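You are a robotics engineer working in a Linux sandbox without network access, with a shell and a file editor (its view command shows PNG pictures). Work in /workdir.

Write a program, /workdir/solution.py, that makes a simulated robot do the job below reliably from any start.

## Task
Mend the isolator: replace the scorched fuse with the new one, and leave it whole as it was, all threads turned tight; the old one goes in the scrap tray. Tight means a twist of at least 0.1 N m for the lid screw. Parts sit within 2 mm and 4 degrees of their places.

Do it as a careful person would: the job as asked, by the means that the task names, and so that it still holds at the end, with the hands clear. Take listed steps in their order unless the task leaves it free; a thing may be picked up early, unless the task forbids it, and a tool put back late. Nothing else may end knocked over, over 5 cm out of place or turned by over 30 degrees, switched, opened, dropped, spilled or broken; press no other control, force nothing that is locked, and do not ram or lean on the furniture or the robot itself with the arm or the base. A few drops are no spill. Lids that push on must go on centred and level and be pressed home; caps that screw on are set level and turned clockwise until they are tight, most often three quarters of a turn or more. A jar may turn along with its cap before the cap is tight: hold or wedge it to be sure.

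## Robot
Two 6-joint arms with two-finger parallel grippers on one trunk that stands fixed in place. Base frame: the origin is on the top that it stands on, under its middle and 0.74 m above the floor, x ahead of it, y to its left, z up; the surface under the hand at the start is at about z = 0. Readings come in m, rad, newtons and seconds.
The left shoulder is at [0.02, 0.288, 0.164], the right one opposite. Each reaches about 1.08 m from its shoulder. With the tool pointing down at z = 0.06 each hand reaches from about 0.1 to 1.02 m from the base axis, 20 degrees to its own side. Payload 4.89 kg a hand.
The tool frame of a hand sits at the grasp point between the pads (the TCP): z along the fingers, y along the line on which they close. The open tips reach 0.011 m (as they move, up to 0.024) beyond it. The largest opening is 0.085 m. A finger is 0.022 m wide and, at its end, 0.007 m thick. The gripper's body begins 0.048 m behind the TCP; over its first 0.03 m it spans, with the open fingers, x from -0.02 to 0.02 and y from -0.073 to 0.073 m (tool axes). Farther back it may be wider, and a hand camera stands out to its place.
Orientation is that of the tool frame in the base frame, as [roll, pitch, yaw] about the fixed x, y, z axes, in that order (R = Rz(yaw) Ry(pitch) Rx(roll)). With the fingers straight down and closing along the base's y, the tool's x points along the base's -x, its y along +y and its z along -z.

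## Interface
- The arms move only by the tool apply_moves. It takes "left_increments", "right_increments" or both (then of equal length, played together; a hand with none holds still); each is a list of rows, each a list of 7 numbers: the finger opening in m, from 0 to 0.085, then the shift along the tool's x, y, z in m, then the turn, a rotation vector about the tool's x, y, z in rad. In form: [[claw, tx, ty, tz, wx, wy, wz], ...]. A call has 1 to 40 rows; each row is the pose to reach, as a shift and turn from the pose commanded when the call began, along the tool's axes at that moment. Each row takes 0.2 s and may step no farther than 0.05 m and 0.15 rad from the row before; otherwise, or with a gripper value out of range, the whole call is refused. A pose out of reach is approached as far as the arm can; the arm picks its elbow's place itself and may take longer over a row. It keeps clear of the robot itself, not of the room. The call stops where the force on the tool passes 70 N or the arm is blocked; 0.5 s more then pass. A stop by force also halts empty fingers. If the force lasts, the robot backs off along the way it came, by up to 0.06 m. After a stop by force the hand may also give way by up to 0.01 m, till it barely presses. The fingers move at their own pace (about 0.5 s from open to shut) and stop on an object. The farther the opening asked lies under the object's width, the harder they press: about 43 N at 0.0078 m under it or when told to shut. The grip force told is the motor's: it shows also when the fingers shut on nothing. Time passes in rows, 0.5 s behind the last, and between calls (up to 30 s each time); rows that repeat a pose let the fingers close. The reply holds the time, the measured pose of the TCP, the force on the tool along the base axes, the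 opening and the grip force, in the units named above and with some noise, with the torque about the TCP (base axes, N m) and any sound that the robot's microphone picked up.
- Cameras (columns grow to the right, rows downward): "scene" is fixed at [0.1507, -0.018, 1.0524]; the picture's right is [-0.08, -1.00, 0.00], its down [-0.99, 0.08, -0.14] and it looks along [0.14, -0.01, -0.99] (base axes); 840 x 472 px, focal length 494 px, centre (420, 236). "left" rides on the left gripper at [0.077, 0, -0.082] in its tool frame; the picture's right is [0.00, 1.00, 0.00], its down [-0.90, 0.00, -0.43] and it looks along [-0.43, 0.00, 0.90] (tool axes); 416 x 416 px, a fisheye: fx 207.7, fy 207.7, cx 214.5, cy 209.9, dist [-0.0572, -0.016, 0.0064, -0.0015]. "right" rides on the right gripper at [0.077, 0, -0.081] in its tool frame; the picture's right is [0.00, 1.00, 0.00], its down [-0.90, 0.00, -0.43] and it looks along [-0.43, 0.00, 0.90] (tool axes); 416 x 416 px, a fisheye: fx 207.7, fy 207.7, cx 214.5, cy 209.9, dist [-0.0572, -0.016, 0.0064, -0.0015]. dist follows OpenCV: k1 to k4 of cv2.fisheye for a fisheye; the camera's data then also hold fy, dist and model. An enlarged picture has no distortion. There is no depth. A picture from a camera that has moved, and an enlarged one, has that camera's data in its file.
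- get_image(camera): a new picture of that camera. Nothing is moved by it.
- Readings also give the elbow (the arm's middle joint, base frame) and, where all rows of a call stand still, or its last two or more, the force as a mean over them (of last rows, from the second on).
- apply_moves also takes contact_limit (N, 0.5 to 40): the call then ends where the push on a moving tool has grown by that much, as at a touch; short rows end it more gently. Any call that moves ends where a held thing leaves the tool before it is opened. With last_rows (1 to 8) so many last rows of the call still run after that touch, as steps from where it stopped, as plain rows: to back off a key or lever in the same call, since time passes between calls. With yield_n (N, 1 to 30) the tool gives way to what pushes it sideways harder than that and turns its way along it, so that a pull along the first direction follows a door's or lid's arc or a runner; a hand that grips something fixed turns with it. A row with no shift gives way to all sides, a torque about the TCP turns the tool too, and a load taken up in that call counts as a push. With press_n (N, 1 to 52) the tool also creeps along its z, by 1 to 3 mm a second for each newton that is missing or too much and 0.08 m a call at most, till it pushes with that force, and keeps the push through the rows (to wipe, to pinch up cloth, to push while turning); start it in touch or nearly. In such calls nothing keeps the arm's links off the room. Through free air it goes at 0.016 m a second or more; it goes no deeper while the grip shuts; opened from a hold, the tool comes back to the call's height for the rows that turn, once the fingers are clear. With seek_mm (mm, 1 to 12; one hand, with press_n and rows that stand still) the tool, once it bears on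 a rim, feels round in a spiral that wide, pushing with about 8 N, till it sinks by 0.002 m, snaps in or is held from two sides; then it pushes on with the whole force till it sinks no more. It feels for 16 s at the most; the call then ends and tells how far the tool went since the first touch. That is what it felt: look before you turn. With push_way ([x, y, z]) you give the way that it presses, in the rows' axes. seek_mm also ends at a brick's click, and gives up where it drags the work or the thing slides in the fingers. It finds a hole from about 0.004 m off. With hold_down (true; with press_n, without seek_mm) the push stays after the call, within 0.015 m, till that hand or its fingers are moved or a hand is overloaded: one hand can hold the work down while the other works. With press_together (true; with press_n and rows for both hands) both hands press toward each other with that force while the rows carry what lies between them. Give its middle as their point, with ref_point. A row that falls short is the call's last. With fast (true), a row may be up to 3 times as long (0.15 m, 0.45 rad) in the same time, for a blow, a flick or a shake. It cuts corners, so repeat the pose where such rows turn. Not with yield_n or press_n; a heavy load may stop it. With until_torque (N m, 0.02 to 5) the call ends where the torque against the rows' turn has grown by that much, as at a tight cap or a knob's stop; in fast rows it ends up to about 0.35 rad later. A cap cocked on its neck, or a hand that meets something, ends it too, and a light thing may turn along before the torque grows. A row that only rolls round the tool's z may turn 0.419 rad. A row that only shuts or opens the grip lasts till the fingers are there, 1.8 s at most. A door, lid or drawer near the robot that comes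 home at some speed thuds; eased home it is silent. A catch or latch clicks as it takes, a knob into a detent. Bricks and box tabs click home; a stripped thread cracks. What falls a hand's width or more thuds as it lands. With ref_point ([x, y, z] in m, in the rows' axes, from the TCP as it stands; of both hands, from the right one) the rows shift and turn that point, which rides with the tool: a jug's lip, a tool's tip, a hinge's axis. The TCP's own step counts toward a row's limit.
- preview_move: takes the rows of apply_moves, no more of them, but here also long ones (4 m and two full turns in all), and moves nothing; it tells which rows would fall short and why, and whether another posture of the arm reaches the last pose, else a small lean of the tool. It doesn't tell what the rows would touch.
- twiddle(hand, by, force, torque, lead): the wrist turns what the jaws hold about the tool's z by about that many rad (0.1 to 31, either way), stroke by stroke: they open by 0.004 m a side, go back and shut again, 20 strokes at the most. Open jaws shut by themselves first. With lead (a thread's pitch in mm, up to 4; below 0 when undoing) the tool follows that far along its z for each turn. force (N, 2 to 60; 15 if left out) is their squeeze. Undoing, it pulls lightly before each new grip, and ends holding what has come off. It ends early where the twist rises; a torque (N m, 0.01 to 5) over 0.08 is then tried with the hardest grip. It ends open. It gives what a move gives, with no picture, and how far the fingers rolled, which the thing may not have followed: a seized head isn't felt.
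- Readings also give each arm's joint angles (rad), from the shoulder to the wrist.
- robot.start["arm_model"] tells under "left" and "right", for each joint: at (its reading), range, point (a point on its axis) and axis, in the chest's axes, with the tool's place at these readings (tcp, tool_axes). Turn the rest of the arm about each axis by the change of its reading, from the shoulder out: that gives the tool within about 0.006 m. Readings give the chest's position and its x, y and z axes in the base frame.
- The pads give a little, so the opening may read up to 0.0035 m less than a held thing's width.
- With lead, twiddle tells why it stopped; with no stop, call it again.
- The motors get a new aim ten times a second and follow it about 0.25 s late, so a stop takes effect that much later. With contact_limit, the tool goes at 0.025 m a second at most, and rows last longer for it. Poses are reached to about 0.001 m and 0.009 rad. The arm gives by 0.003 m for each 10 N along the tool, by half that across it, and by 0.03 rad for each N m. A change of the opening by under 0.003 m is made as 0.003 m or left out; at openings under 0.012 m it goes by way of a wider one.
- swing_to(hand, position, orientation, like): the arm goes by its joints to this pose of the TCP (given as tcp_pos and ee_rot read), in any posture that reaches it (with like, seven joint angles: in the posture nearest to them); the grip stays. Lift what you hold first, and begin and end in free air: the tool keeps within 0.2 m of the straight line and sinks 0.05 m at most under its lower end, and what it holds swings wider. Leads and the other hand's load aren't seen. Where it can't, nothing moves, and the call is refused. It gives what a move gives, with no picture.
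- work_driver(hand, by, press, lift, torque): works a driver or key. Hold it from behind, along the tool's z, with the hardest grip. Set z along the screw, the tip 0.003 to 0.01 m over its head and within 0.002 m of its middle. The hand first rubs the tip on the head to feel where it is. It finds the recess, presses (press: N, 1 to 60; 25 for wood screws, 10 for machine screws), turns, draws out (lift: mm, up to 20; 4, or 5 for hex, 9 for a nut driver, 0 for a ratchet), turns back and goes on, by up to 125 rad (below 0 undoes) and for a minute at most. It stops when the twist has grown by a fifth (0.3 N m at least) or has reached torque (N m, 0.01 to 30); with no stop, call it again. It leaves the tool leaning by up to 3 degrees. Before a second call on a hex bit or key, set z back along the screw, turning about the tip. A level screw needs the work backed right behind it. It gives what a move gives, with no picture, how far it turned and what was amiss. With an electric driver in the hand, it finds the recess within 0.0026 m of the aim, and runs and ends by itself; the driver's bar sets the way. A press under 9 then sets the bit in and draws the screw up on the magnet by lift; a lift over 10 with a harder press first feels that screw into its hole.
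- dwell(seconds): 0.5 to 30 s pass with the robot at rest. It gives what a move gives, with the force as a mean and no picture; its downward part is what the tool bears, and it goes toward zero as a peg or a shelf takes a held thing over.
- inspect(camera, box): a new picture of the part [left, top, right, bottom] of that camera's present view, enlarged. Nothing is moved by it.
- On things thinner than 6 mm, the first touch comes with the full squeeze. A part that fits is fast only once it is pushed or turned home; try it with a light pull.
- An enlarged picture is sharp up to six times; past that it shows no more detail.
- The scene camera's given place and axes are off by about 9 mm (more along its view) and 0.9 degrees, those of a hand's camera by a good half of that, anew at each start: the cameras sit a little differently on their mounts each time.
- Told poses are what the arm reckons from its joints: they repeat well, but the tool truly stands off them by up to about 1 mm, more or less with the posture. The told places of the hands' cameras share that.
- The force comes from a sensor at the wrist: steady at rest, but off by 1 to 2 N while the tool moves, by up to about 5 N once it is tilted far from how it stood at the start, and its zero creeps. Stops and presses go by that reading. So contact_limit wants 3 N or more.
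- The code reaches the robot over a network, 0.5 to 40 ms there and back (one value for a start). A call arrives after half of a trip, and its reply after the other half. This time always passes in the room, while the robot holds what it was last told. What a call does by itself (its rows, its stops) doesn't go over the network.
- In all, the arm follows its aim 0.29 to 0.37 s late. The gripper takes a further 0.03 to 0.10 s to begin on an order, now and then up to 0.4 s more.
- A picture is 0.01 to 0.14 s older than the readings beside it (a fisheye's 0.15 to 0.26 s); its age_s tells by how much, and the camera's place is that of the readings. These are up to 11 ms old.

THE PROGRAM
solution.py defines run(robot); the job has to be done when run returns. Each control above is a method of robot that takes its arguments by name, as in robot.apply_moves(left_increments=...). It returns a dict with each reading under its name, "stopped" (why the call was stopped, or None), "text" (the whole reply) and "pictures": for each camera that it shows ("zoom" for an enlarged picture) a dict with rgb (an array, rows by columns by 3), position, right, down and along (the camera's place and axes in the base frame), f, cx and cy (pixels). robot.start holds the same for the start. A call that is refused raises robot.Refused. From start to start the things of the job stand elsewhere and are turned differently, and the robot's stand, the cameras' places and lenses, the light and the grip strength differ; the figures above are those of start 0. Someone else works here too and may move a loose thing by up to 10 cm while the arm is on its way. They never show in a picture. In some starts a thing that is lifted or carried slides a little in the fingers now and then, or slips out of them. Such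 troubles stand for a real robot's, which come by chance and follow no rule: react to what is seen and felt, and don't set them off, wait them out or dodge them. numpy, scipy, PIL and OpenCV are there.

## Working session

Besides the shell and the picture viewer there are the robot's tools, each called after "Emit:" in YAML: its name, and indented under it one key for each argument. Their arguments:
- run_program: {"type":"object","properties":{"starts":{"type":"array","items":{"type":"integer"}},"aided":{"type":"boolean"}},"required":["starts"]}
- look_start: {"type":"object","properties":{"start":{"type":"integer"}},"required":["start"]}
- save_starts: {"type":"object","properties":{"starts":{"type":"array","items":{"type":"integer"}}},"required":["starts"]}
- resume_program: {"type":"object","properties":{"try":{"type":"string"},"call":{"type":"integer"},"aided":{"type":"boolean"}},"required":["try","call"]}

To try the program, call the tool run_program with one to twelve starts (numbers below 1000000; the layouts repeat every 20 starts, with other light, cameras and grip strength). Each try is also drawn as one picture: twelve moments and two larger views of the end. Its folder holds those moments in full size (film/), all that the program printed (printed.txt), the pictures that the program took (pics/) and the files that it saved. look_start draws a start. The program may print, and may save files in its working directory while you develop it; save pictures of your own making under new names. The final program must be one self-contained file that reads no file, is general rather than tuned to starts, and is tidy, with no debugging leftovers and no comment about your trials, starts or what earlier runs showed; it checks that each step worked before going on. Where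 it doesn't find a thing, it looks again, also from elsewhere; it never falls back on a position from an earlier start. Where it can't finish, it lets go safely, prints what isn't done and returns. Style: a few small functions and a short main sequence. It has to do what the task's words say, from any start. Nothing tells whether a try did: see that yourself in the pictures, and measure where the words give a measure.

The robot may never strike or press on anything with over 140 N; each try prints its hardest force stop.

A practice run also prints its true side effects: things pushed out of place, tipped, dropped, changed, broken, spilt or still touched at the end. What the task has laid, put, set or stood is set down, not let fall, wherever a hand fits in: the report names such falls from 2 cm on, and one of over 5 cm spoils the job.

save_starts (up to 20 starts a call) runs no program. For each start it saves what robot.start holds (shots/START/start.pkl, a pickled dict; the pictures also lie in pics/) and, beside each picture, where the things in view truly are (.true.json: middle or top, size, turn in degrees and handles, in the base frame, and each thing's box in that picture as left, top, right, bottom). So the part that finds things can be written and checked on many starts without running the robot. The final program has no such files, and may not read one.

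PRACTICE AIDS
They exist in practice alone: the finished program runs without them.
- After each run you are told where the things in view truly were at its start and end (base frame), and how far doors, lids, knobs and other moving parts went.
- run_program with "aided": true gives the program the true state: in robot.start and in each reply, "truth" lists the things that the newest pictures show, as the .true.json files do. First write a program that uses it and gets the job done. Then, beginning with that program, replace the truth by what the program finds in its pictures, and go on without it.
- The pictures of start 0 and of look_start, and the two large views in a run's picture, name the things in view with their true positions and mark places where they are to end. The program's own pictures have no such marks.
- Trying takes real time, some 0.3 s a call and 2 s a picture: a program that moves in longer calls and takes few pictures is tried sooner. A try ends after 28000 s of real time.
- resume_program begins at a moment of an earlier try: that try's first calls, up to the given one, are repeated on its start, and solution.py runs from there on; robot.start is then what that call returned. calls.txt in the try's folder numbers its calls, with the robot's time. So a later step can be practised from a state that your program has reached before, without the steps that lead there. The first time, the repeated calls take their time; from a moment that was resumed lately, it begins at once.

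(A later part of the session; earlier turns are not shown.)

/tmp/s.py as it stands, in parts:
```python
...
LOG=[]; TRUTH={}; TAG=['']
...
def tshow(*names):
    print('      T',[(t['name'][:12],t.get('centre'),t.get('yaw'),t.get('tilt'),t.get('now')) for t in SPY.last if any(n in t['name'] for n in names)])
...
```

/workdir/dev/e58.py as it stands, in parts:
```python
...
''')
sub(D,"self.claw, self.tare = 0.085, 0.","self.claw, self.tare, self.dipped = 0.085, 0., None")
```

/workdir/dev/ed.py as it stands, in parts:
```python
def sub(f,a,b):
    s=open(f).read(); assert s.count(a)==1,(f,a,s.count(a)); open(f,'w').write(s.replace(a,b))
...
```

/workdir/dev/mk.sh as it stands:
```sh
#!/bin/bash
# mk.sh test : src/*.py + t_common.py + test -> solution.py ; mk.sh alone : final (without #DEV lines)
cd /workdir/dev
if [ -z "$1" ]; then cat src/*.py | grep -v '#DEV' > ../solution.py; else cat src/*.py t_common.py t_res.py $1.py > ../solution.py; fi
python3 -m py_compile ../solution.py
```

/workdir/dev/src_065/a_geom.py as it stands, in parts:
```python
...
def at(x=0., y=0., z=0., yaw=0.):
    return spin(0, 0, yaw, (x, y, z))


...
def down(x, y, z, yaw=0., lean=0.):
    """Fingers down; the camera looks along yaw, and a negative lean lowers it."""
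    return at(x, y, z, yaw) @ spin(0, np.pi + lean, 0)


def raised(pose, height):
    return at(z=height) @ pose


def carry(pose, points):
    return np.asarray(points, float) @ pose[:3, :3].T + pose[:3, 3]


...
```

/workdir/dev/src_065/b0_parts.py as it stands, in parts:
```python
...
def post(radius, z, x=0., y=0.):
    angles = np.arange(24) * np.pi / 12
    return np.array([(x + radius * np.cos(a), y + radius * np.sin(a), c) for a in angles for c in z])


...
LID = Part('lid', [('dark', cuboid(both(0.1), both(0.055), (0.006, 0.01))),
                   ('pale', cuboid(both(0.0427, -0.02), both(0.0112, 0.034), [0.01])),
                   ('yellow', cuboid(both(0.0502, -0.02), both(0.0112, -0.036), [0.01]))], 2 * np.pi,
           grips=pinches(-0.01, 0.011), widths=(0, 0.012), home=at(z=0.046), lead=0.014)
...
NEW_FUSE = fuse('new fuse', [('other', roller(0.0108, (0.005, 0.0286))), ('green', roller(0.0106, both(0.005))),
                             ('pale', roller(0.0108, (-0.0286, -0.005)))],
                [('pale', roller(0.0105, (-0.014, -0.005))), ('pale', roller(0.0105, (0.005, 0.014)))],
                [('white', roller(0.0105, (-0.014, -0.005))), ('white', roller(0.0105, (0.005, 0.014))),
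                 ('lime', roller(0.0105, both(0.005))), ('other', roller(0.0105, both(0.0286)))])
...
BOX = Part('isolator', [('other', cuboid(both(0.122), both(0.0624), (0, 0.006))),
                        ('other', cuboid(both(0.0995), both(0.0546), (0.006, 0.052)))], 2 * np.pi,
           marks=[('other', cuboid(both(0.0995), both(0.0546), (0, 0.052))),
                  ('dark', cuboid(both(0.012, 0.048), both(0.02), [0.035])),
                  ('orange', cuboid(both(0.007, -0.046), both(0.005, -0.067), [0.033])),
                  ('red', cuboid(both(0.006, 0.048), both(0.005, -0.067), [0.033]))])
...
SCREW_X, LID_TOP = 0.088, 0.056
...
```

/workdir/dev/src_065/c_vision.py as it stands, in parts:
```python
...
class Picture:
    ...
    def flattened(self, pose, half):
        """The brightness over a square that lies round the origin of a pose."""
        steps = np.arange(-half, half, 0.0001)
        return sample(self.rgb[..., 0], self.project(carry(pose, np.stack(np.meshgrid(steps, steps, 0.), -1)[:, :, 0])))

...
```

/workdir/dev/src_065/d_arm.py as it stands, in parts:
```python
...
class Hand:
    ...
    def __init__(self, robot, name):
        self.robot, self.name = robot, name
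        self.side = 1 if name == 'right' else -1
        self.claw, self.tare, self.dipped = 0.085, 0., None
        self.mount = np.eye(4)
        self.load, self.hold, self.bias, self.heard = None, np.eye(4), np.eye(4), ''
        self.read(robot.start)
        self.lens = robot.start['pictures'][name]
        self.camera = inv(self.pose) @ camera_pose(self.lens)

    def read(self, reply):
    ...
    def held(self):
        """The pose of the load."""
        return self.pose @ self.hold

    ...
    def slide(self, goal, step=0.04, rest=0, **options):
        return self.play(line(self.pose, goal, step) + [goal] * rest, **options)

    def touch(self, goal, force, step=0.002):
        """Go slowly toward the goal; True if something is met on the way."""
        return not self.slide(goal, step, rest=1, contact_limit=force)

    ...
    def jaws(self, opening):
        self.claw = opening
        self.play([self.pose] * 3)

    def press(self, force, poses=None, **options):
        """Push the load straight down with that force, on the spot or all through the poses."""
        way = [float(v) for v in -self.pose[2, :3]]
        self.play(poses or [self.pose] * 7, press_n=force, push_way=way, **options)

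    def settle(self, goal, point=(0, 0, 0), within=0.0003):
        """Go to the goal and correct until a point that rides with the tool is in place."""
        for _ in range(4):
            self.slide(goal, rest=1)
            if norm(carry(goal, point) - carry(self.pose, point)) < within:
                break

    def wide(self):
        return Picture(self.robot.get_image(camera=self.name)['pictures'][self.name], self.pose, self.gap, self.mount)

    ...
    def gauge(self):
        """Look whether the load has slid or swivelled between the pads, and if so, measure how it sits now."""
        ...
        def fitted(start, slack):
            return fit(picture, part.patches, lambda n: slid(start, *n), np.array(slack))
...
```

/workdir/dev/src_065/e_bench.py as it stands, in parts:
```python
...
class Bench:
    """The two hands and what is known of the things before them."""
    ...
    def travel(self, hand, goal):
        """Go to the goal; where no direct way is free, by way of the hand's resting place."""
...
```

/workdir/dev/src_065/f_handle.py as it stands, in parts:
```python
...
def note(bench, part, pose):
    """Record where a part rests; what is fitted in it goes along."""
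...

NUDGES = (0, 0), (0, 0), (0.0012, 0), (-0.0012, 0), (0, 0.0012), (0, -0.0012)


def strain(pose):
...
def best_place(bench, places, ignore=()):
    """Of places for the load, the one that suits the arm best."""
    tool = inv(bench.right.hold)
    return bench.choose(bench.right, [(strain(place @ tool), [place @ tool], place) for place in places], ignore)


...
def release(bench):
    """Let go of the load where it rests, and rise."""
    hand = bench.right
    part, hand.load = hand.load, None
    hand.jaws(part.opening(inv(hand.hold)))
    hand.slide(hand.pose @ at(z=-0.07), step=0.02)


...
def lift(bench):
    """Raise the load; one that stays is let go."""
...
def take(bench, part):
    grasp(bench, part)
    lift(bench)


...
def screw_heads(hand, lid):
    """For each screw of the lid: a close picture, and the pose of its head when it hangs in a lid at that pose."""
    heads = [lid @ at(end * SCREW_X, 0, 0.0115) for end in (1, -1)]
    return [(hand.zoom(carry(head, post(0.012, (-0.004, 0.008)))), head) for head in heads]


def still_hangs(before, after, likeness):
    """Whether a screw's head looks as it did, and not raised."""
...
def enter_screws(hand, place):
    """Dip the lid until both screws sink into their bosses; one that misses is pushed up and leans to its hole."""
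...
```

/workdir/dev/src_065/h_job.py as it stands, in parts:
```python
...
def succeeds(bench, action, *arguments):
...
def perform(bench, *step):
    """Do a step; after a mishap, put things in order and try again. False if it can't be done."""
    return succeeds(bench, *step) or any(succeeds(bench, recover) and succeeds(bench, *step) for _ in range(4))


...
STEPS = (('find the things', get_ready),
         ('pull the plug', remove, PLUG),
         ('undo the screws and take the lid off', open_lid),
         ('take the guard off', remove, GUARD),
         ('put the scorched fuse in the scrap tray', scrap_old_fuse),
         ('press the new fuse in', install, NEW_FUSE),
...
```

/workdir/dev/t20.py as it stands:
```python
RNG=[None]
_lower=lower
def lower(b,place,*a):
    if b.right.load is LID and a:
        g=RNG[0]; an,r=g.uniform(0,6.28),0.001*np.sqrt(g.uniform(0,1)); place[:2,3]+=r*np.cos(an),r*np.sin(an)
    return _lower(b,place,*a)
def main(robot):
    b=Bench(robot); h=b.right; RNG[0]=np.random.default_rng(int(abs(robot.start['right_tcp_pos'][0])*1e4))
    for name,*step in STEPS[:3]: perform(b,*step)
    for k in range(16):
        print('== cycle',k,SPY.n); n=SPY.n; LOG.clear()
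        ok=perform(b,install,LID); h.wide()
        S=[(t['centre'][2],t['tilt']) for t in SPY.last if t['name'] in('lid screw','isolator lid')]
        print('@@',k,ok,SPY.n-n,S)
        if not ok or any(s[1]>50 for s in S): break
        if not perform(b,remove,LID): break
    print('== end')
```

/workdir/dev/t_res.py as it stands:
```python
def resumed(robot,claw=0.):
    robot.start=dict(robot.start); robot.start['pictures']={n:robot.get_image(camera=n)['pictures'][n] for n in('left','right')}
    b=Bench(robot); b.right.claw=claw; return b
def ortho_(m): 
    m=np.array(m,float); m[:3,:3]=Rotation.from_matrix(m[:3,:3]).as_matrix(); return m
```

```bash
cd /workdir/dev; cat > t21.py <<'E'
def state(b):
    h=b.right; h.wide(); T=SPY.last
    return [(round(t['centre'][2]*1e3),t.get('tilt')) for n in('isolator lid','lid screw') for t in T if t['name']==n]
def cycle(b,k,rng):
    h=b.right
    take(b,LID); home=b.where[BOX]@LID.home
    H=(9.8,7,5.5,4)[k%4]
    a,r=rng.uniform(0,6.28),0.001*np.sqrt(rng.uniform(0.1,1)); off=r*np.cos(a),r*np.sin(a)
    place=at(*off)@home@at(yaw=rng.normal(0,0.003))
    h.slide(raised(place,0.022)@inv(h.hold)); h.gauge()
    if not enter_screws(h,place):
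        print('@@ noenter'); place=home
        if not enter_screws(h,place): print('@@ noenter2')
    s0=state(b); d0=(h.held-home)[:3,3]*1e3
    if H<9: h.touch(raised(place,H/1e3)@inv(h.hold),4)
    s1=state(b); d1=(h.held-home)[:3,3]*1e3; f=h.force
    h.load=None; h.jaws(0.017); s2=state(b); h.load=LID
    b.fitted.add(LID); note(b,BOX,b.where[BOX]); release(b)
    s3=state(b)
    print('@@',H,'ok' if s3==[(59,0),(53,0),(53,0)] else 'BAD',d0.round(1),s0,'|',d1.round(1),f,s1,'|',s2,s3)
    return s3
def main(robot):
    b=Bench(robot); rng=np.random.default_rng(int(abs(robot.start['right_tcp_pos'][0])*1e4))
    for name,*step in STEPS[:2]: perform(b,*step)
    perform(b,work_screws,False)
    for k in range(24):
        LOG.clear()
        try:
            if any(t>50 for _,t in cycle(b,k,rng)): break
        except Failed as e:
            print('@@ fail',e)
            if not (succeeds(b,recover) and perform(b,install,LID)): break
    print('== end')
E
./mk.sh t21
```

```text
(no output)
```

Emit:
run_program:
  starts: [6126,5050,411,515,3230,504]
  aided: true

```text
start 6126: the program ran to its end; ended at 556 s after 459 calls; force stops 0; side effects: none; picture: runs/066_start6126/film.png
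truly, at the start (base frame, m): isolator middle [0.154, -0.144, 0.026], turned -102.0 degrees; isolator lid middle [0.16, -0.145, 0.059], turned -102.0 degrees; new fuse middle [0.385, -0.212, 0.011], turned -149.0 degrees; lid screw middle [0.179, -0.059, 0.049], turned -102.0 degrees; orange service plug middle [0.15, -0.192, 0.057], turned -102.0 degrees; scrap top [0.27, 0.085, 0.004], turned -88.0 degrees; electric cross screwdriver middle [0.31, -0.48, 0.159], turned -72.0 degrees; leaflet middle [0.594, -0.159, 0.133], turned -91.0 degrees; way bar (green end pushed in: it drives in; red: o middle [0.306, -0.481, 0.108], slid to 0.005 (shut -0.005, open 0.005); electric cross screwdriver shaft middle [0.311, -0.48, 0.055], turned to -0.0 degrees (shut 0.0, open 360.0); tool block middle [0.311, -0.48, 0.035], turned -72.0 degrees; scrap tray middle [0.27, 0.085, 0.011], turned -88.0 degrees; fuse rest middle [0.3, -0.355, 0.009], turned -87.0 degrees
truly, at the end (base frame, m): isolator middle [0.153, -0.144, 0.026], turned -103.0 degrees; isolator lid middle [0.159, -0.146, 0.059], turned -103.0 degrees; new fuse middle [0.385, -0.212, 0.011], turned -149.0 degrees; lid screw middle [0.176, -0.051, 0.058], turned -175.0 degrees; lid screw middle [0.14, -0.232, 0.053], turned -161.0 degrees; orange service plug middle [0.29, -0.169, 0.027], turned -102.0 degrees; scrap top [0.27, 0.085, 0.004], turned -88.0 degrees; screw stand middle [0.215, -0.355, 0.009], turned -92.0 degrees; scrap tray middle [0.27, 0.085, 0.011], turned -88.0 degrees; fuse rest middle [0.3, -0.355, 0.009], turned -87.0 degrees; electric cross screwdriver middle [0.315, -0.481, 0.159], turned -72.0 degrees; electric cross screwdriver shaft middle [0.311, -0.479, 0.055], turned to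 6055.4 degrees (shut 0.0, open 360.0); tool block middle [0.311, -0.479, 0.035], turned -72.0 degrees; leaflet middle [0.594, -0.159, 0.133], turned -91.0 degrees; return tags bin middle [0.645, 0.36, 0.04], turned -88.0 degrees
truly, parts that move: way bar (green end pushed in: it drives in; red: o slides from -5 (shut) to 5 (open) mm: 5 at the start, -5 to 5 on the way, -5 at the end; electric cross screwdriver shaft turns from 0 (shut) to 360 (open) degrees: -0 at the start, -0 to 6055.4 on the way, 6055.4 at the end
['== end'] [] == end

start 5050: the program ran to its end; ended at 1057 s after 961 calls; force stops 0; side effects: none; picture: runs/066_start5050/film.png
truly, at the start (base frame, m): isolator middle [0.231, -0.092, 0.026], turned -71.0 degrees; isolator lid middle [0.237, -0.09, 0.059], turned -71.0 degrees; new fuse middle [0.446, -0.255, 0.011], turned -97.0 degrees; lid screw middle [0.208, -0.007, 0.049], turned -71.0 degrees; lid screw middle [0.266, -0.173, 0.049], turned -71.0 degrees; orange service plug middle [0.253, -0.135, 0.057], turned -71.0 degrees; scrap top [0.32, 0.135, 0.004], turned -88.0 degrees; leaflet middle [0.652, -0.007, 0.133], turned -87.0 degrees; fuse rest middle [0.35, -0.305, 0.009], turned -87.0 degrees; electric cross screwdriver middle [0.238, -0.466, 0.159], turned -109.0 degrees; way bar (green end pushed in: it drives in; red: o middle [0.234, -0.464, 0.108], slid to 0.005 (shut -0.005, open 0.005); screw stand middle [0.265, -0.305, 0.009], turned -92.0 degrees; electric cross screwdriver shaft middle [0.239, -0.466, 0.055], turned to -0.0 degrees (shut 0.0, open 360.0); tool block middle [0.239, -0.466, 0.035], turned -109.0 degrees; scrap tray middle [0.32, 0.135, 0.011], turned -88.0 degrees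; return tags bin middle [0.695, 0.41, 0.04], turned -88.0 degrees
truly, at the end (base frame, m): isolator middle [0.23, -0.093, 0.026], turned -71.0 degrees; isolator lid middle [0.239, -0.091, 0.062], turned -73.0 degrees; new fuse middle [0.446, -0.255, 0.011], turned -97.0 degrees; lid screw middle [0.216, -0.006, 0.055], turned -72.0 degrees; lid screw middle [0.265, -0.174, 0.053], turned -143.0 degrees; orange service plug middle [0.37, -0.071, 0.027], turned -71.0 degrees; scrap top [0.32, 0.135, 0.004], turned -88.0 degrees; screw stand middle [0.265, -0.305, 0.009], turned -92.0 degrees; scrap tray middle [0.32, 0.135, 0.011], turned -88.0 degrees; fuse rest middle [0.35, -0.305, 0.009], turned -87.0 degrees; electric cross screwdriver middle [0.239, -0.468, 0.159], turned -108.0 degrees; way bar (green end pushed in: it drives in; red: o middle [0.243, -0.469, 0.108], slid to -0.005 (shut -0.005, open 0.005); tool block middle [0.239, -0.466, 0.035], turned -109.0 degrees; leaflet middle [0.652, -0.007, 0.133], turned -87.0 degrees
truly, parts that move: way bar (green end pushed in: it drives in; red: o slides from -5 (shut) to 5 (open) mm: 5 at the start, -5 to 5 on the way, -5 at the end; electric cross screwdriver shaft turns from 0 (shut) to 360 (open) degrees: -0 at the start, -0 to 4857.6 on the way, 4857.6 at the end
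['== end'] [] == end

start 411: the program ran to its end; ended at 956 s after 836 calls; force stops 0; side effects: none; picture: runs/066_start411/film.png
truly, at the start (base frame, m): isolator middle [0.238, -0.105, 0.026], turned -59.0 degrees; isolator lid middle [0.244, -0.102, 0.059], turned -59.0 degrees; new fuse middle [0.448, -0.35, 0.011], turned 66.0 degrees; lid screw middle [0.199, -0.026, 0.049], turned -59.0 degrees; lid screw middle [0.288, -0.177, 0.049], turned -59.0 degrees; orange service plug middle [0.268, -0.143, 0.057], turned -59.0 degrees; scrap top [0.32, 0.135, 0.004], turned -88.0 degrees; leaflet middle [0.629, -0.151, 0.133], turned -99.0 degrees; electric cross screwdriver middle [0.27, -0.485, 0.159], turned -91.0 degrees; scrap tray middle [0.32, 0.135, 0.011], turned -88.0 degrees; way bar (green end pushed in: it drives in; red: o middle [0.266, -0.485, 0.108], slid to 0.005 (shut -0.005, open 0.005)
truly, at the end (base frame, m): isolator middle [0.236, -0.105, 0.026], turned -59.0 degrees; isolator lid middle [0.242, -0.102, 0.059], turned -59.0 degrees; new fuse middle [0.448, -0.35, 0.011], turned 66.0 degrees; lid screw middle [0.195, -0.034, 0.059], turned 31.0 degrees; lid screw middle [0.287, -0.178, 0.053], turned -176.0 degrees; orange service plug middle [0.37, -0.05, 0.027], turned -60.0 degrees; scrap top [0.32, 0.135, 0.004], turned -88.0 degrees; screw stand middle [0.265, -0.305, 0.009], turned -92.0 degrees; scrap tray middle [0.32, 0.135, 0.011], turned -88.0 degrees; fuse rest middle [0.35, -0.305, 0.009], turned -87.0 degrees; electric cross screwdriver middle [0.273, -0.484, 0.159], turned -90.0 degrees; leaflet middle [0.629, -0.151, 0.133], turned -99.0 degrees; way bar (green end pushed in: it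 drives in; red: o middle [0.277, -0.484, 0.108], slid to -0.005 (shut -0.005, open 0.005); electric cross screwdriver shaft middle [0.271, -0.484, 0.055], turned to 5946.5 degrees (shut 0.0, open 360.0); tool block middle [0.271, -0.484, 0.035], turned -91.0 degrees
truly, parts that move: way bar (green end pushed in: it drives in; red: o slides from -5 (shut) to 5 (open) mm: 5 at the start, -5 to 5 on the way, -5 at the end; electric cross screwdriver shaft turns from 0 (shut) to 360 (open) degrees: -0 at the start, -0 to 5946.5 on the way, 5946.5 at the end
['== end'] [] == end

start 515: the program ran to its end; ended at 1438 s after 1131 calls; force stops 0; side effects: none; picture: runs/066_start515/film.png
truly, at the start (base frame, m): isolator middle [0.354, -0.095, 0.026], turned -108.0 degrees; isolator lid middle [0.36, -0.097, 0.059], turned -108.0 degrees; new fuse middle [0.422, -0.352, 0.011], turned -177.0 degrees; lid screw middle [0.387, -0.013, 0.049], turned -108.0 degrees; lid screw middle [0.333, -0.181, 0.049], turned -108.0 degrees; orange service plug middle [0.345, -0.143, 0.057], turned -108.0 degrees; scrap top [0.32, 0.135, 0.004], turned -88.0 degrees; electric cross screwdriver middle [0.421, -0.46, 0.159], turned -77.0 degrees; way bar (green end pushed in: it drives in; red: o middle [0.416, -0.461, 0.108], slid to 0.005 (shut -0.005, open 0.005); electric cross screwdriver shaft middle [0.422, -0.46, 0.055], turned to -0.0 degrees (shut 0.0, open 360.0); leaflet middle [0.598, -0.131, 0.133], turned -97.0 degrees; tool block middle [0.422, -0.46, 0.035], turned -77.0 degrees; fuse rest middle [0.35, -0.305, 0.009], turned -87.0 degrees; screw stand middle [0.265, -0.305, 0.009], turned -92.0 degrees; scrap tray middle [0.32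, 0.135, 0.011], turned -88.0 degrees; return tags bin middle [0.695, 0.41, 0.04], turned -88.0 degrees
truly, at the end (base frame, m): isolator middle [0.354, -0.091, 0.026], turned -108.0 degrees; isolator lid middle [0.36, -0.093, 0.059], turned -108.0 degrees; new fuse middle [0.422, -0.352, 0.011], turned -177.0 degrees; lid screw middle [0.388, -0.01, 0.053], turned -176.0 degrees; lid screw middle [0.333, -0.177, 0.053], turned 112.0 degrees; orange service plug middle [0.23, -0.07, 0.027], turned -108.0 degrees; scrap top [0.32, 0.135, 0.004], turned -88.0 degrees; leaflet middle [0.598, -0.131, 0.133], turned -97.0 degrees; scrap tray middle [0.32, 0.135, 0.011], turned -88.0 degrees; fuse rest middle [0.35, -0.305, 0.009], turned -87.0 degrees; screw stand middle [0.265, -0.305, 0.009], turned -92.0 degrees; electric cross screwdriver middle [0.423, -0.461, 0.159], turned -77.0 degrees; electric cross screwdriver shaft middle [0.422, -0.46, 0.055], turned to 5927.7 degrees (shut 0.0, open 360.0); tool block middle [0.421, -0.46, 0.035], turned -77.0 degrees
truly, parts that move: way bar (green end pushed in: it drives in; red: o slides from -5 (shut) to 5 (open) mm: 5 at the start, -5 to 5 on the way, -5 at the end; electric cross screwdriver shaft turns from 0 (shut) to 360 (open) degrees: -0 at the start, -0 to 5927.7 on the way, 5927.7 at the end
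['== end'] ['mishap 197 329 something slipped out of the fingers', 'astray'] == end

start 3230: the program ran to its end; ended at 1150 s after 1010 calls; force stops 0; side effects: none; picture: runs/066_start3230/film.png
truly, at the start (base frame, m): isolator middle [0.231, -0.092, 0.026], turned -71.0 degrees; isolator lid middle [0.237, -0.09, 0.059], turned -71.0 degrees; new fuse middle [0.446, -0.255, 0.011], turned -97.0 degrees; lid screw middle [0.208, -0.007, 0.049], turned -71.0 degrees; lid screw middle [0.266, -0.173, 0.049], turned -71.0 degrees; orange service plug middle [0.253, -0.135, 0.057], turned -71.0 degrees; scrap top [0.32, 0.135, 0.004], turned -88.0 degrees; leaflet middle [0.652, -0.007, 0.133], turned -87.0 degrees; fuse rest middle [0.35, -0.305, 0.009], turned -87.0 degrees; electric cross screwdriver middle [0.238, -0.466, 0.159], turned -109.0 degrees; way bar (green end pushed in: it drives in; red: o middle [0.234, -0.464, 0.108], slid to 0.005 (shut -0.005, open 0.005); screw stand middle [0.265, -0.305, 0.009], turned -92.0 degrees; electric cross screwdriver shaft middle [0.239, -0.466, 0.055], turned to -0.0 degrees (shut 0.0, open 360.0); tool block middle [0.239, -0.466, 0.035], turned -109.0 degrees; scrap tray middle [0.32, 0.135, 0.011], turned -88.0 degrees; return tags bin middle [0.695, 0.41, 0.04], turned -88.0 degrees
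truly, at the end (base frame, m): isolator middle [0.23, -0.093, 0.026], turned -71.0 degrees; isolator lid middle [0.236, -0.091, 0.059], turned -71.0 degrees; new fuse middle [0.446, -0.255, 0.011], turned -97.0 degrees; lid screw middle [0.207, -0.008, 0.053], turned -84.0 degrees; lid screw middle [0.265, -0.174, 0.053], turned -5.0 degrees; orange service plug middle [0.371, -0.069, 0.027], turned -72.0 degrees; scrap top [0.32, 0.135, 0.004], turned -88.0 degrees; screw stand middle [0.265, -0.305, 0.009], turned -92.0 degrees; scrap tray middle [0.32, 0.135, 0.011], turned -88.0 degrees; fuse rest middle [0.35, -0.305, 0.009], turned -87.0 degrees; tool block middle [0.239, -0.466, 0.035], turned -109.0 degrees; leaflet middle [0.652, -0.007, 0.133], turned -87.0 degrees
truly, parts that move: way bar (green end pushed in: it drives in; red: o slides from -5 (shut) to 5 (open) mm: 5 at the start, -5 to 5 on the way, -5 at the end; electric cross screwdriver shaft turns from 0 (shut) to 360 (open) degrees: -0 at the start, -121.8 to 5700.3 on the way, 5700.3 at the end
['== end'] [] == end

start 504: the program ran to its end; ended at 1193 s after 997 calls; force stops 0; side effects: none; picture: runs/066_start504/film.png
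truly, at the start (base frame, m): isolator middle [0.17, -0.165, 0.026], turned -103.0 degrees; isolator lid middle [0.176, -0.167, 0.059], turned -103.0 degrees; new fuse middle [0.373, -0.278, 0.011], turned -36.0 degrees; lid screw middle [0.195, -0.081, 0.049], turned -103.0 degrees; lid screw middle [0.157, -0.252, 0.049], turned -103.0 degrees; orange service plug middle [0.166, -0.213, 0.057], turned -103.0 degrees; scrap top [0.32, 0.085, 0.004], turned -88.0 degrees; leaflet middle [0.615, -0.08, 0.133], turned -93.0 degrees; electric cross screwdriver middle [0.205, -0.509, 0.159], turned -89.0 degrees; scrap tray middle [0.32, 0.085, 0.011], turned -88.0 degrees; way bar (green end pushed in: it drives in; red: o middle [0.2, -0.509, 0.108], slid to 0.005 (shut -0.005, open 0.005); fuse rest middle [0.35, -0.355, 0.009], turned -87.0 degrees; electric cross screwdriver shaft middle [0.206, -0.509, 0.055], turned to -0.0 degrees (shut 0.0, open 360.0); tool block middle [0.206, -0.509, 0.035], turned -89.0 degrees; screw stand middle [0.265, -0.355, 0.009], turned -92.0 degrees
truly, at the end (base frame, m): isolator middle [0.168, -0.166, 0.026], turned -103.0 degrees; isolator lid middle [0.174, -0.167, 0.059], turned -103.0 degrees; new fuse middle [0.373, -0.278, 0.011], turned -36.0 degrees; lid screw middle [0.194, -0.082, 0.053], turned -16.0 degrees; lid screw middle [0.155, -0.254, 0.053], turned 158.0 degrees; orange service plug middle [0.311, -0.17, 0.027], turned -103.0 degrees; scrap top [0.32, 0.085, 0.004], turned -88.0 degrees; screw stand middle [0.265, -0.355, 0.009], turned -92.0 degrees; fuse rest middle [0.35, -0.355, 0.009], turned -87.0 degrees; scrap tray middle [0.32, 0.085, 0.011], turned -88.0 degrees; tool block middle [0.207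, -0.509, 0.035], turned -89.0 degrees; leaflet middle [0.615, -0.08, 0.133], turned -93.0 degrees
truly, parts that move: way bar (green end pushed in: it drives in; red: o slides from -5 (shut) to 5 (open) mm: 5 at the start, -5 to 5 on the way, -5 at the end; electric cross screwdriver shaft turns from 0 (shut) to 360 (open) degrees: -0 at the start, -0 to 6299.1 on the way, 6299.1 at the end
['== end'] ['choose 0.01 [ 0.1782 -0.1577  0.145 ]'] == end
```

```bash
cd /workdir/dev; cp final_065.py ../solution.py; cat ../runs/066_*/out.txt | grep '@@' | cut -c1-10 | sort | uniq -c;  cat ../runs/066_*/out.txt | grep '@@' | grep -v " ok " | sed 's/  */ /g; s/, /,/g' | cut -c1-260 | head -70
```

```text
      7 @@ 4 BAD [
      8 @@ 4 ok [ 
     11 @@ 4 ok [-
      2 @@ 4 ok [0
      1 @@ 4 ok [1
      2 @@ 5.5 BAD
     28 @@ 5.5 ok 
      3 @@ 7 BAD [
     10 @@ 7 ok [ 
     13 @@ 7 ok [-
      3 @@ 7 ok [0
      1 @@ 7 ok [1
      3 @@ 9.8 BAD
     24 @@ 9.8 ok 
      4 @@ fail so
      2 @@ fail th
      2 @@ noenter
@@ 4 BAD [-0.7 -0.8 9.5] [(68,1),(59,1),(57,1)] | [-1.1 -1.1 6.2] [-0.1 0.4 -0.9] [(65,2),(56,2),(54,4)] | [(62,2),(54,2),(56,5)] [(62,1),(53,3),(56,9)]
@@ 9.8 BAD [ 0.2 -1. 9.9] [(71,0),(61,4),(63,1)] | [ 0.2 -1. 9.9] [ 0.4 -0.2 -1. ] [(71,0),(61,4),(63,1)] | [(59,0),(53,0),(60,34)] [(59,0),(53,0),(60,34)]
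@@ 4 BAD [-0.3 0.5 10.7] [(71,1),(63,1),(59,1)] | [0.4 1.6 7.1] [ 0.2 -0.9 -2.3] [(67,1),(58,1),(61,33)] | [(62,3),(53,0),(54,19)] [(62,3),(53,0),(54,19)]
@@ 9.8 BAD [-0.8 0.2 10.1] [(73,1),(61,1),(64,1)] | [-0.8 0.2 10.1] [ 0.5 -2. -1. ] [(73,1),(61,1),(64,1)] | [(62,3),(53,0),(62,34)] [(62,3),(53,0),(62,34)]
@@ 7 BAD [ 0.4 0.7 10.2] [(73,1),(63,1),(63,1)] | [0.1 0.8 7.2] [-0.6 -0.5 -2.1] [(70,1),(60,1),(63,0)] | [(62,3),(53,0),(63,3)] [(62,3),(53,0),(63,3)]
@@ noenter
@@ noenter2
@@ 4 BAD [ 0.1 -0.5 9.4] [(68,0),(59,0),(58,0)] | [ 0.2 -0.7 4.1] [ 0.8 0. -1.4] [(63,0),(53,0),(55,4)] | [(62,2),(53,0),(55,7)] [(62,2),(53,0),(55,7)]
@@ fail the lid does not come out
@@ 7 BAD [ 0.8 0.4 10.3] [(72,1),(62,1),(63,1)] | [0.8 0.5 6.4] [ 0.6 -1.6 -1. ] [(69,0),(59,0),(63,8)] | [(59,0),(53,0),(60,28)] [(59,0),(53,0),(60,28)]
@@ 5.5 BAD [-0.4 0.8 10. ] [(69,0),(58,0),(59,2)] | [-0.2 0.7 5.2] [ 0.5 -0.8 -1.6] [(64,1),(54,8),(55,1)] | [(63,3),(56,26),(53,0)] [(63,3),(56,26),(53,0)]
@@ 4 BAD [ 0.6 -0.1 9.9] [(72,0),(63,0),(62,0)] | [0.4 0.1 3.9] [-0.1 -1.1 -1.3] [(67,0),(63,0),(56,0)] | [(59,0),(59,74),(53,0)] [(59,0),(59,74),(53,0)]
@@ fail something slipped out of the fingers
@@ 4 BAD [-0.1 -0.6 10.2] [(69,0),(60,1),(60,1)] | [ 2.5 -0.7 4.5] [ 0.7 0.5 -2.1] [(64,1),(53,0),(55,0)] | [(63,2),(53,0),(55,1)] [(63,2),(53,0),(56,2)]
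@@ 5.5 BAD [-0.5 -0.4 9.8] [(69,0),(59,0),(59,0)] | [-0.2 -0.4 5.5] [ 2. 0.2 -3. ] [(65,1),(55,5),(55,0)] | [(62,3),(55,22),(53,0)] [(62,3),(55,23),(53,0)]
@@ 4 BAD [ 0.1 0.6 10.4] [(73,1),(63,3),(63,1)] | [-0.2 0.6 3.7] [ 0.8 -0.2 -1.5] [(66,1),(56,1),(55,1)] | [(62,3),(55,20),(53,0)] [(62,3),(55,20),(53,0)]
@@ fail something slipped out of the fingers
@@ 4 BAD [-0.9 0.2 9.7] [(69,0),(59,0),(59,0)] | [-1.9 -0.2 4.2] [-0.2 -0.1 -1.7] [(64,1),(53,0),(55,6)] | [(63,2),(53,0),(56,6)] [(62,2),(53,0),(56,6)]
@@ fail the lid does not come out
@@ fail something slipped out of the fingers
@@ fail something slipped out of the fingers
@@ 9.8 BAD [ 1.1 -0.4 9.9] [(70,2),(63,2),(58,2)] | [ 1.1 -0.4 9.9] [-0.2 -0.2 -1. ] [(70,2),(63,2),(58,2)] | [(62,2),(62,38),(55,1)] [(59,0),(60,41),(53,0)]
@@ 7 BAD [ 1.2 0.3 10. ] [(69,0),(69,48),(59,0)] | [ 0.5 -0.5 7.3] [-0.1 -0.3 -1.1] [(66,0),(67,48),(57,0)] | [(59,0),(58,90),(53,0)] [(59,0),(58,90),(53,0)]
```

```bash
cd /workdir/dev; for f in ../runs/066_*/out.txt; do grep '@@' $f | awk '{printf "%s:%s ", $2, $3}' | sed 's/:ok//g'; echo; done; python3 - <<'E'
import glob,re,collections
D=collections.defaultdict(list)
for f in glob.glob('/workdir/runs/066_*/out.txt'):
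    for l in open(f):
        if l.startswith('@@') and '|' in l:
            S=[eval(s) for s in re.findall(r'\[\(.*?\)\]',l)]
            if 68<=S[0][0][0]<=70 and len(S[1])==3: D[l.split()[1]].append(max(t for _,t in S[1][1:]))
for k,v in D.items(): print(k,sorted(v))
E
grep -n "def lower" -A95 src/f_handle.py | grep -n DEV; sed -n '/^def lower/,/^def bare/p;/^def screw_heads/,$p' src/f_handle.py
```

```text
9.8 7 5.5 4 9.8 7 5.5 4 9.8 7 5.5 4:BAD 9.8:BAD 7 5.5 4 9.8 7 5.5 4 9.8 7 5.5 4 
9.8 7 5.5 4:BAD 9.8:BAD 7:BAD noenter: noenter2: 5.5 4 9.8 7 5.5 4:BAD fail:the 7:BAD 5.5:BAD 4:BAD 
fail:something 7 5.5 4 9.8 7 5.5 4 9.8 7 5.5 4 9.8 7 5.5 4 9.8 7 5.5 4 9.8 7 5.5 4 
9.8 7 5.5 4 9.8 7 5.5 4 9.8 7 5.5 4 9.8 7 5.5 4:BAD 9.8 7 5.5 4 9.8 7 5.5:BAD 4:BAD 
fail:something 7 5.5 4:BAD fail:the 7 5.5 4 9.8 7 5.5 fail:something 9.8 fail:something 5.5 4 9.8 7 5.5 4 9.8 7 5.5 4 
9.8 7 5.5 4 9.8 7 5.5 4 9.8:BAD 7:BAD 
9.8 [0, 0, 0, 0, 0, 0, 0, 0, 0, 0, 0, 0, 0, 1, 1, 1, 1, 1, 1, 2, 2, 2, 3, 4, 5]
7 [0, 0, 0, 0, 0, 0, 0, 0, 0, 0, 0, 0, 0, 0, 0, 0, 0, 0, 0, 0, 0, 0, 0, 0, 1, 2, 48]
5.5 [0, 0, 0, 0, 0, 0, 0, 0, 0, 0, 0, 0, 0, 0, 0, 1, 1, 1, 1, 1, 1, 1, 1, 1, 1, 1, 1, 5, 8]
4 [0, 0, 0, 0, 0, 0, 0, 0, 0, 0, 0, 0, 0, 0, 0, 0, 1, 1, 1, 1, 1, 1, 4, 4, 6, 8]
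8:309-        print('   settled', (hand.held - place)[:3, 3] * 1e3) #DEV
11:312-    print('   touched', (hand.held - place)[:3, 3] * 1e3, hand.force) #DEV
73:374-    print('   head', round(same, 3), round(risen, 3)); tshow('lid') #DEV
84:385-        print('   dip', attempt, (hand.held - place)[:3, 3] * 1e3) #DEV
def lower(bench, place, lead=0.01, ready=lambda: True):
    """Bring the load over a place and, if it is ready, down until it touches; gives how far above the place it is."""
    hand = bench.right
    bench.travel(hand, raised(place, lead + 0.05) @ inv(hand.hold))
    hand.gauge()
    if not hand.touch(raised(place, lead + 0.008) @ inv(hand.hold), 5, 0.003):
        hand.settle(raised(place, lead + 0.004) @ inv(hand.hold), hand.hold[:3, 3])
        print('   settled', (hand.held - place)[:3, 3] * 1e3) #DEV
        if ready():
            hand.touch(raised(place, -0.008) @ inv(hand.hold), 4)
    print('   touched', (hand.held - place)[:3, 3] * 1e3, hand.force) #DEV
    return hand.held[2, 3] - place[2, 3]


def bare_ground(bench):
def screw_heads(hand, lid):
    """For each screw of the lid: a close picture, and the pose of its head when it hangs in a lid at that pose."""
    heads = [lid @ at(end * SCREW_X, 0, 0.0115) for end in (1, -1)]
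    return [(hand.zoom(carry(head, post(0.012, (-0.004, 0.008)))), head) for head in heads]


def still_hangs(before, after, likeness):
    """Whether a screw's head looks as it did, and not raised."""
    (old, old_head), (new, head) = before, after
    same, risen = (cv2.matchTemplate(new.flattened(raised(head, rise), half), old.flattened(old_head, 0.007),
                                     cv2.TM_CCOEFF_NORMED).max() for rise, half in ((0, 0.008), (0.004, 0.01)))
    print('   head', round(same, 3), round(risen, 3)); tshow('lid') #DEV
    return same > max(risen, likeness)


def enter_screws(hand, place):
    """Dip the lid until both screws sink into their bosses; one that misses is pushed up and leans to its hole."""
    for attempt, nudge in enumerate(NUDGES[:2] + NUDGES + NUDGES[:2]):
        over, dipped = (at(*nudge, height) @ place @ inv(hand.hold) for height in (0.018, 0.0098))
        hand.settle(over, hand.hold[:3, 3])
        before = screw_heads(hand, hand.held)
        hand.touch(dipped, 5)
        print('   dip', attempt, (hand.held - place)[:3, 3] * 1e3) #DEV
        after = screw_heads(hand, hand.held)
        if all(still_hangs(*views, 0.96 - 0.003 * attempt) for views in zip(before, after)):
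            hand.dipped = hand.held, after
            return True
        hand.touch(over, 7)
    return False


def screws_stand(hand, place):
    """Whether both screws are still in their bosses, where they stop sinking shortly before the lid is home."""
    lid, before = hand.dipped
    sunk = raised(lid, max(hand.held[2, 3], place[2, 3] + 0.0035) - lid[2, 3])
    for (old, old_head), (new, head) in zip(before, screw_heads(hand, sunk)):
        views = new.flattened(head, 0.014), old.flattened(old_head, 0.007)
        match = cv2.matchTemplate(*(cv2.GaussianBlur(view, (0, 0), 12) for view in views), cv2.TM_CCOEFF_NORMED)
        print('   stand', (np.array(cv2.minMaxLoc(match)[3]) - len(match) / 2) / 10, round(match.max(), 2)) #DEV
        if norm(np.array(cv2.minMaxLoc(match)[3]) / len(match) - 0.5) > 0.25:
            print('!! astray'); tshow('lid') #DEV
            return False
    return True


def push_home(hand, place):
    """Press the load ever harder until it snaps in, or rub it round until it sinks in; False if it is not home."""
    part = hand.load
    for force, radius in ((8, 0), (20, 0.001), (32, 0.0015), (44, 0.002), (52, 0.0025)):
        if part.snaps or not radius:
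            hand.press(force)
        else:
            middle = raised(place, hand.held[2, 3] - place[2, 3]) @ inv(hand.hold)
            hand.press(8, [at(*point) @ middle for point in post(radius, [0])[::3].repeat(2, axis=0)] + [middle] * 3)
        height = hand.held[2, 3] - place[2, 3]
        print('   pressed', (hand.held - place)[:3, 3] * 1e3, hand.force) #DEV
        if part is LID and not screws_stand(hand, place):
            return False
        if height > part.lead - 0.003 or ('snap' in hand.heard if part.snaps else height < 0.0012):
            break
    return -0.006 < height < 0.002 and ('snap' in hand.heard or not part.snaps)


def seat(bench):
    """Press the load home in the isolator; if it does not go home, lift it out again."""
    hand, part = bench.right, bench.right.load
    place = bench.where[BOX] @ part.home
    if part is NEW_FUSE:
        place = best_place(bench, [place, place @ at(yaw=np.pi)], [BOX])
    hand.heard = ''
    height = lower(bench, place, part.lead, lambda: part is not LID or enter_screws(hand, place))
    entered = (height < 0.008 and screws_stand(hand, place)) if part is LID else height < part.lead + 0.002
    if entered and height > -0.005 and push_home(hand, place):
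        bench.fitted.add(part)
        note(bench, BOX, bench.where[BOX])
        return True
    bench.where[part], bench.fallen = hand.held, part
    hand.slide(raised(hand.pose, 0.001))
    lift(bench)
    return False
```

```bash
cd /workdir/dev; cat ed.py; cat > e61.py <<'E'
from ed import *
s=open(F).read()
a=s.index('def lower(bench'); b=s.index('def bare_ground')
s=s[:a]+'''def hover(bench, place, lead):
    """Bring the load close over a place; False if it meets something on the way down."""
    hand = bench.right
    bench.travel(hand, raised(place, lead + 0.05) @ inv(hand.hold))
    hand.gauge()
    if hand.touch(raised(place, lead + 0.008) @ inv(hand.hold), 5, 0.003):
        return False
    hand.settle(raised(place, lead + 0.004) @ inv(hand.hold), hand.hold[:3, 3])
    print('   settled', (hand.held - place)[:3, 3] * 1e3) #DEV
    return True


def lower(bench, place, lead=0.01):
    """Bring the load down on a place until it touches; gives how far above the place it is."""
    hand = bench.right
    if hover(bench, place, lead):
        hand.touch(raised(place, -0.008) @ inv(hand.hold), 4)
    print('   touched', (hand.held - place)[:3, 3] * 1e3, hand.force) #DEV
    return hand.held[2, 3] - place[2, 3]


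'''+s[b:]
a=s.index('def enter_screws')
s=s[:a]+'''def stayed_upright(before, after):
    """Whether a screw's head has gone straight down."""
    (old, old_head), (new, head) = before, after
    views = new.flattened(head, 0.014), old.flattened(old_head, 0.007)
    match = cv2.matchTemplate(*(cv2.GaussianBlur(view, (0, 0), 12) for view in views), cv2.TM_CCOEFF_NORMED)
    print('   stand', (np.array(cv2.minMaxLoc(match)[3]) - len(match) / 2) / 10, round(match.max(), 2)); tshow('lid') #DEV
    return norm(np.array(cv2.minMaxLoc(match)[3]) / len(match) - 0.5) < 0.25


def enter_screws(hand, place):
    """Dip the lid until both screws sink into their bosses, and give their pictures; one that misses is pushed up."""
    for attempt, nudge in enumerate(NUDGES[:2] + NUDGES + NUDGES[:2]):
        over, *dips = (at(*nudge, height) @ place @ inv(hand.hold) for height in (0.018, 0.0098, 0.0068))
        hand.settle(over, hand.hold[:3, 3])
        heads = screw_heads(hand, hand.held)
        for dip in dips:
            hand.touch(dip, 5)
            print('   dip', attempt, (hand.held - place)[:3, 3] * 1e3) #DEV
            before, heads = heads, screw_heads(hand, hand.held)
            if not all(still_hangs(*views, 0.96 - 0.003 * attempt) for views in zip(before, heads)):
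                break
        else:
            return heads
        hand.touch(over, 7)
    return []


def ease_lid_home(bench, place):
    """Let the lid centre itself on its screws between loosened fingers, and press it on; False if it is not home."""
    hand = bench.right
    heads = hover(bench, place, LID.lead) and enter_screws(hand, place)
    if not heads:
        return False
    screws_landed = raised(hand.held, place[2, 3] + 0.0035 - hand.held[2, 3])
    hand.jaws(0.017)
    hand.touch(raised(hand.pose, -0.025), 4)
    hand.press(8)
    height = carry(hand.pose, FINGERTIPS)[:, 2].min() - LID_TOP
    print('   eased', round(height * 1e3, 1), hand.force) #DEV
    hand.slide(raised(hand.pose, 0.0015), rest=1)
    if height < 0.0012 and all(map(stayed_upright, heads, screw_heads(hand, screws_landed))):
        return True
    print('!! astray'); hand.wide(); tshow('lid') #DEV
    hand.hold = inv(hand.pose) @ raised(place, height)
    hand.jaws(0)
    return False


def push_home(bench, place):
    """Press the load ever harder until it snaps in, or rub it round until it sinks in; False if it is not home."""
    hand, part = bench.right, bench.right.load
    hand.heard = ''
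    if not -0.005 < lower(bench, place, part.lead) < part.lead + 0.002:
        return False
    for force, radius in ((8, 0), (20, 0.001), (32, 0.0015), (44, 0.002), (52, 0.0025)):
        if part.snaps or not radius:
            hand.press(force)
        else:
            middle = raised(place, hand.held[2, 3] - place[2, 3]) @ inv(hand.hold)
            hand.press(8, [at(*point) @ middle for point in post(radius, [0])[::3].repeat(2, axis=0)] + [middle] * 3)
        height = hand.held[2, 3] - place[2, 3]
        print('   pressed', (hand.held - place)[:3, 3] * 1e3, hand.force) #DEV
        if height > part.lead - 0.003 or ('snap' in hand.heard if part.snaps else height < 0.0012):
            break
    return -0.006 < height < 0.002 and ('snap' in hand.heard or not part.snaps)


def seat(bench):
    """Bring the load home in the isolator; if it does not go home, lift it out again."""
    hand, part = bench.right, bench.right.load
    place = bench.where[BOX] @ part.home
    if part is NEW_FUSE:
        place = best_place(bench, [place, place @ at(yaw=np.pi)], [BOX])
    if (ease_lid_home if part is LID else push_home)(bench, place):
        bench.fitted.add(part)
        note(bench, BOX, bench.where[BOX])
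        return True
    bench.where[part], bench.fallen = hand.held, part
    hand.slide(raised(hand.pose, 0.001))
    lift(bench)
    return False
'''+s[s.rindex('    return False\n')+len('    return False\n'):]
s=s.replace("NUDGES = (0, 0), (0, 0), (0.0012, 0), (-0.0012, 0), (0, 0.0012), (0, -0.0012)\n","NUDGES = (0, 0), (0, 0), (0.0012, 0), (-0.0012, 0), (0, 0.0012), (0, -0.0012)\nFINGERTIPS = (0.011, 0, 0.024), (-0.011, 0, 0.024)\n")
open(F,'w').write(s)
E
head -5 ed.py >/dev/null; PYTHONPATH=. python3 -c "from ed import *; print(F)"
```

```text
def sub(f,a,b):
    s=open(f).read(); assert s.count(a)==1,(f,a,s.count(a)); open(f,'w').write(s.replace(a,b))
def cut(f,a,b,new):
    s=open(f).read(); i=s.index(a); j=s.index(b,i) if b else len(s); open(f,'w').write(s[:i]+new+s[j:])
A,P,V,D,E,F,G,H=['src/'+n+'.py' for n in 'a_geom b0_parts c_vision d_arm e_bench f_handle g_driver h_job'.split()]
src/f_handle.py
```

```bash
cd /workdir/dev; PYTHONPATH=. python3 e61.py; PYTHONPATH=. python3 - <<'E'
from ed import *
sub(D,"self.claw, self.tare, self.dipped = 0.085, 0., None","self.claw, self.tare = 0.085, 0.")
E
grep -n dipped src/*.py; sed -i 's/range(16)/range(18)/' t20.py; ./mk.sh t20; diff <(cat src_065/*.py) <(cat src/*.py) | wc -l
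```

```text
129
```

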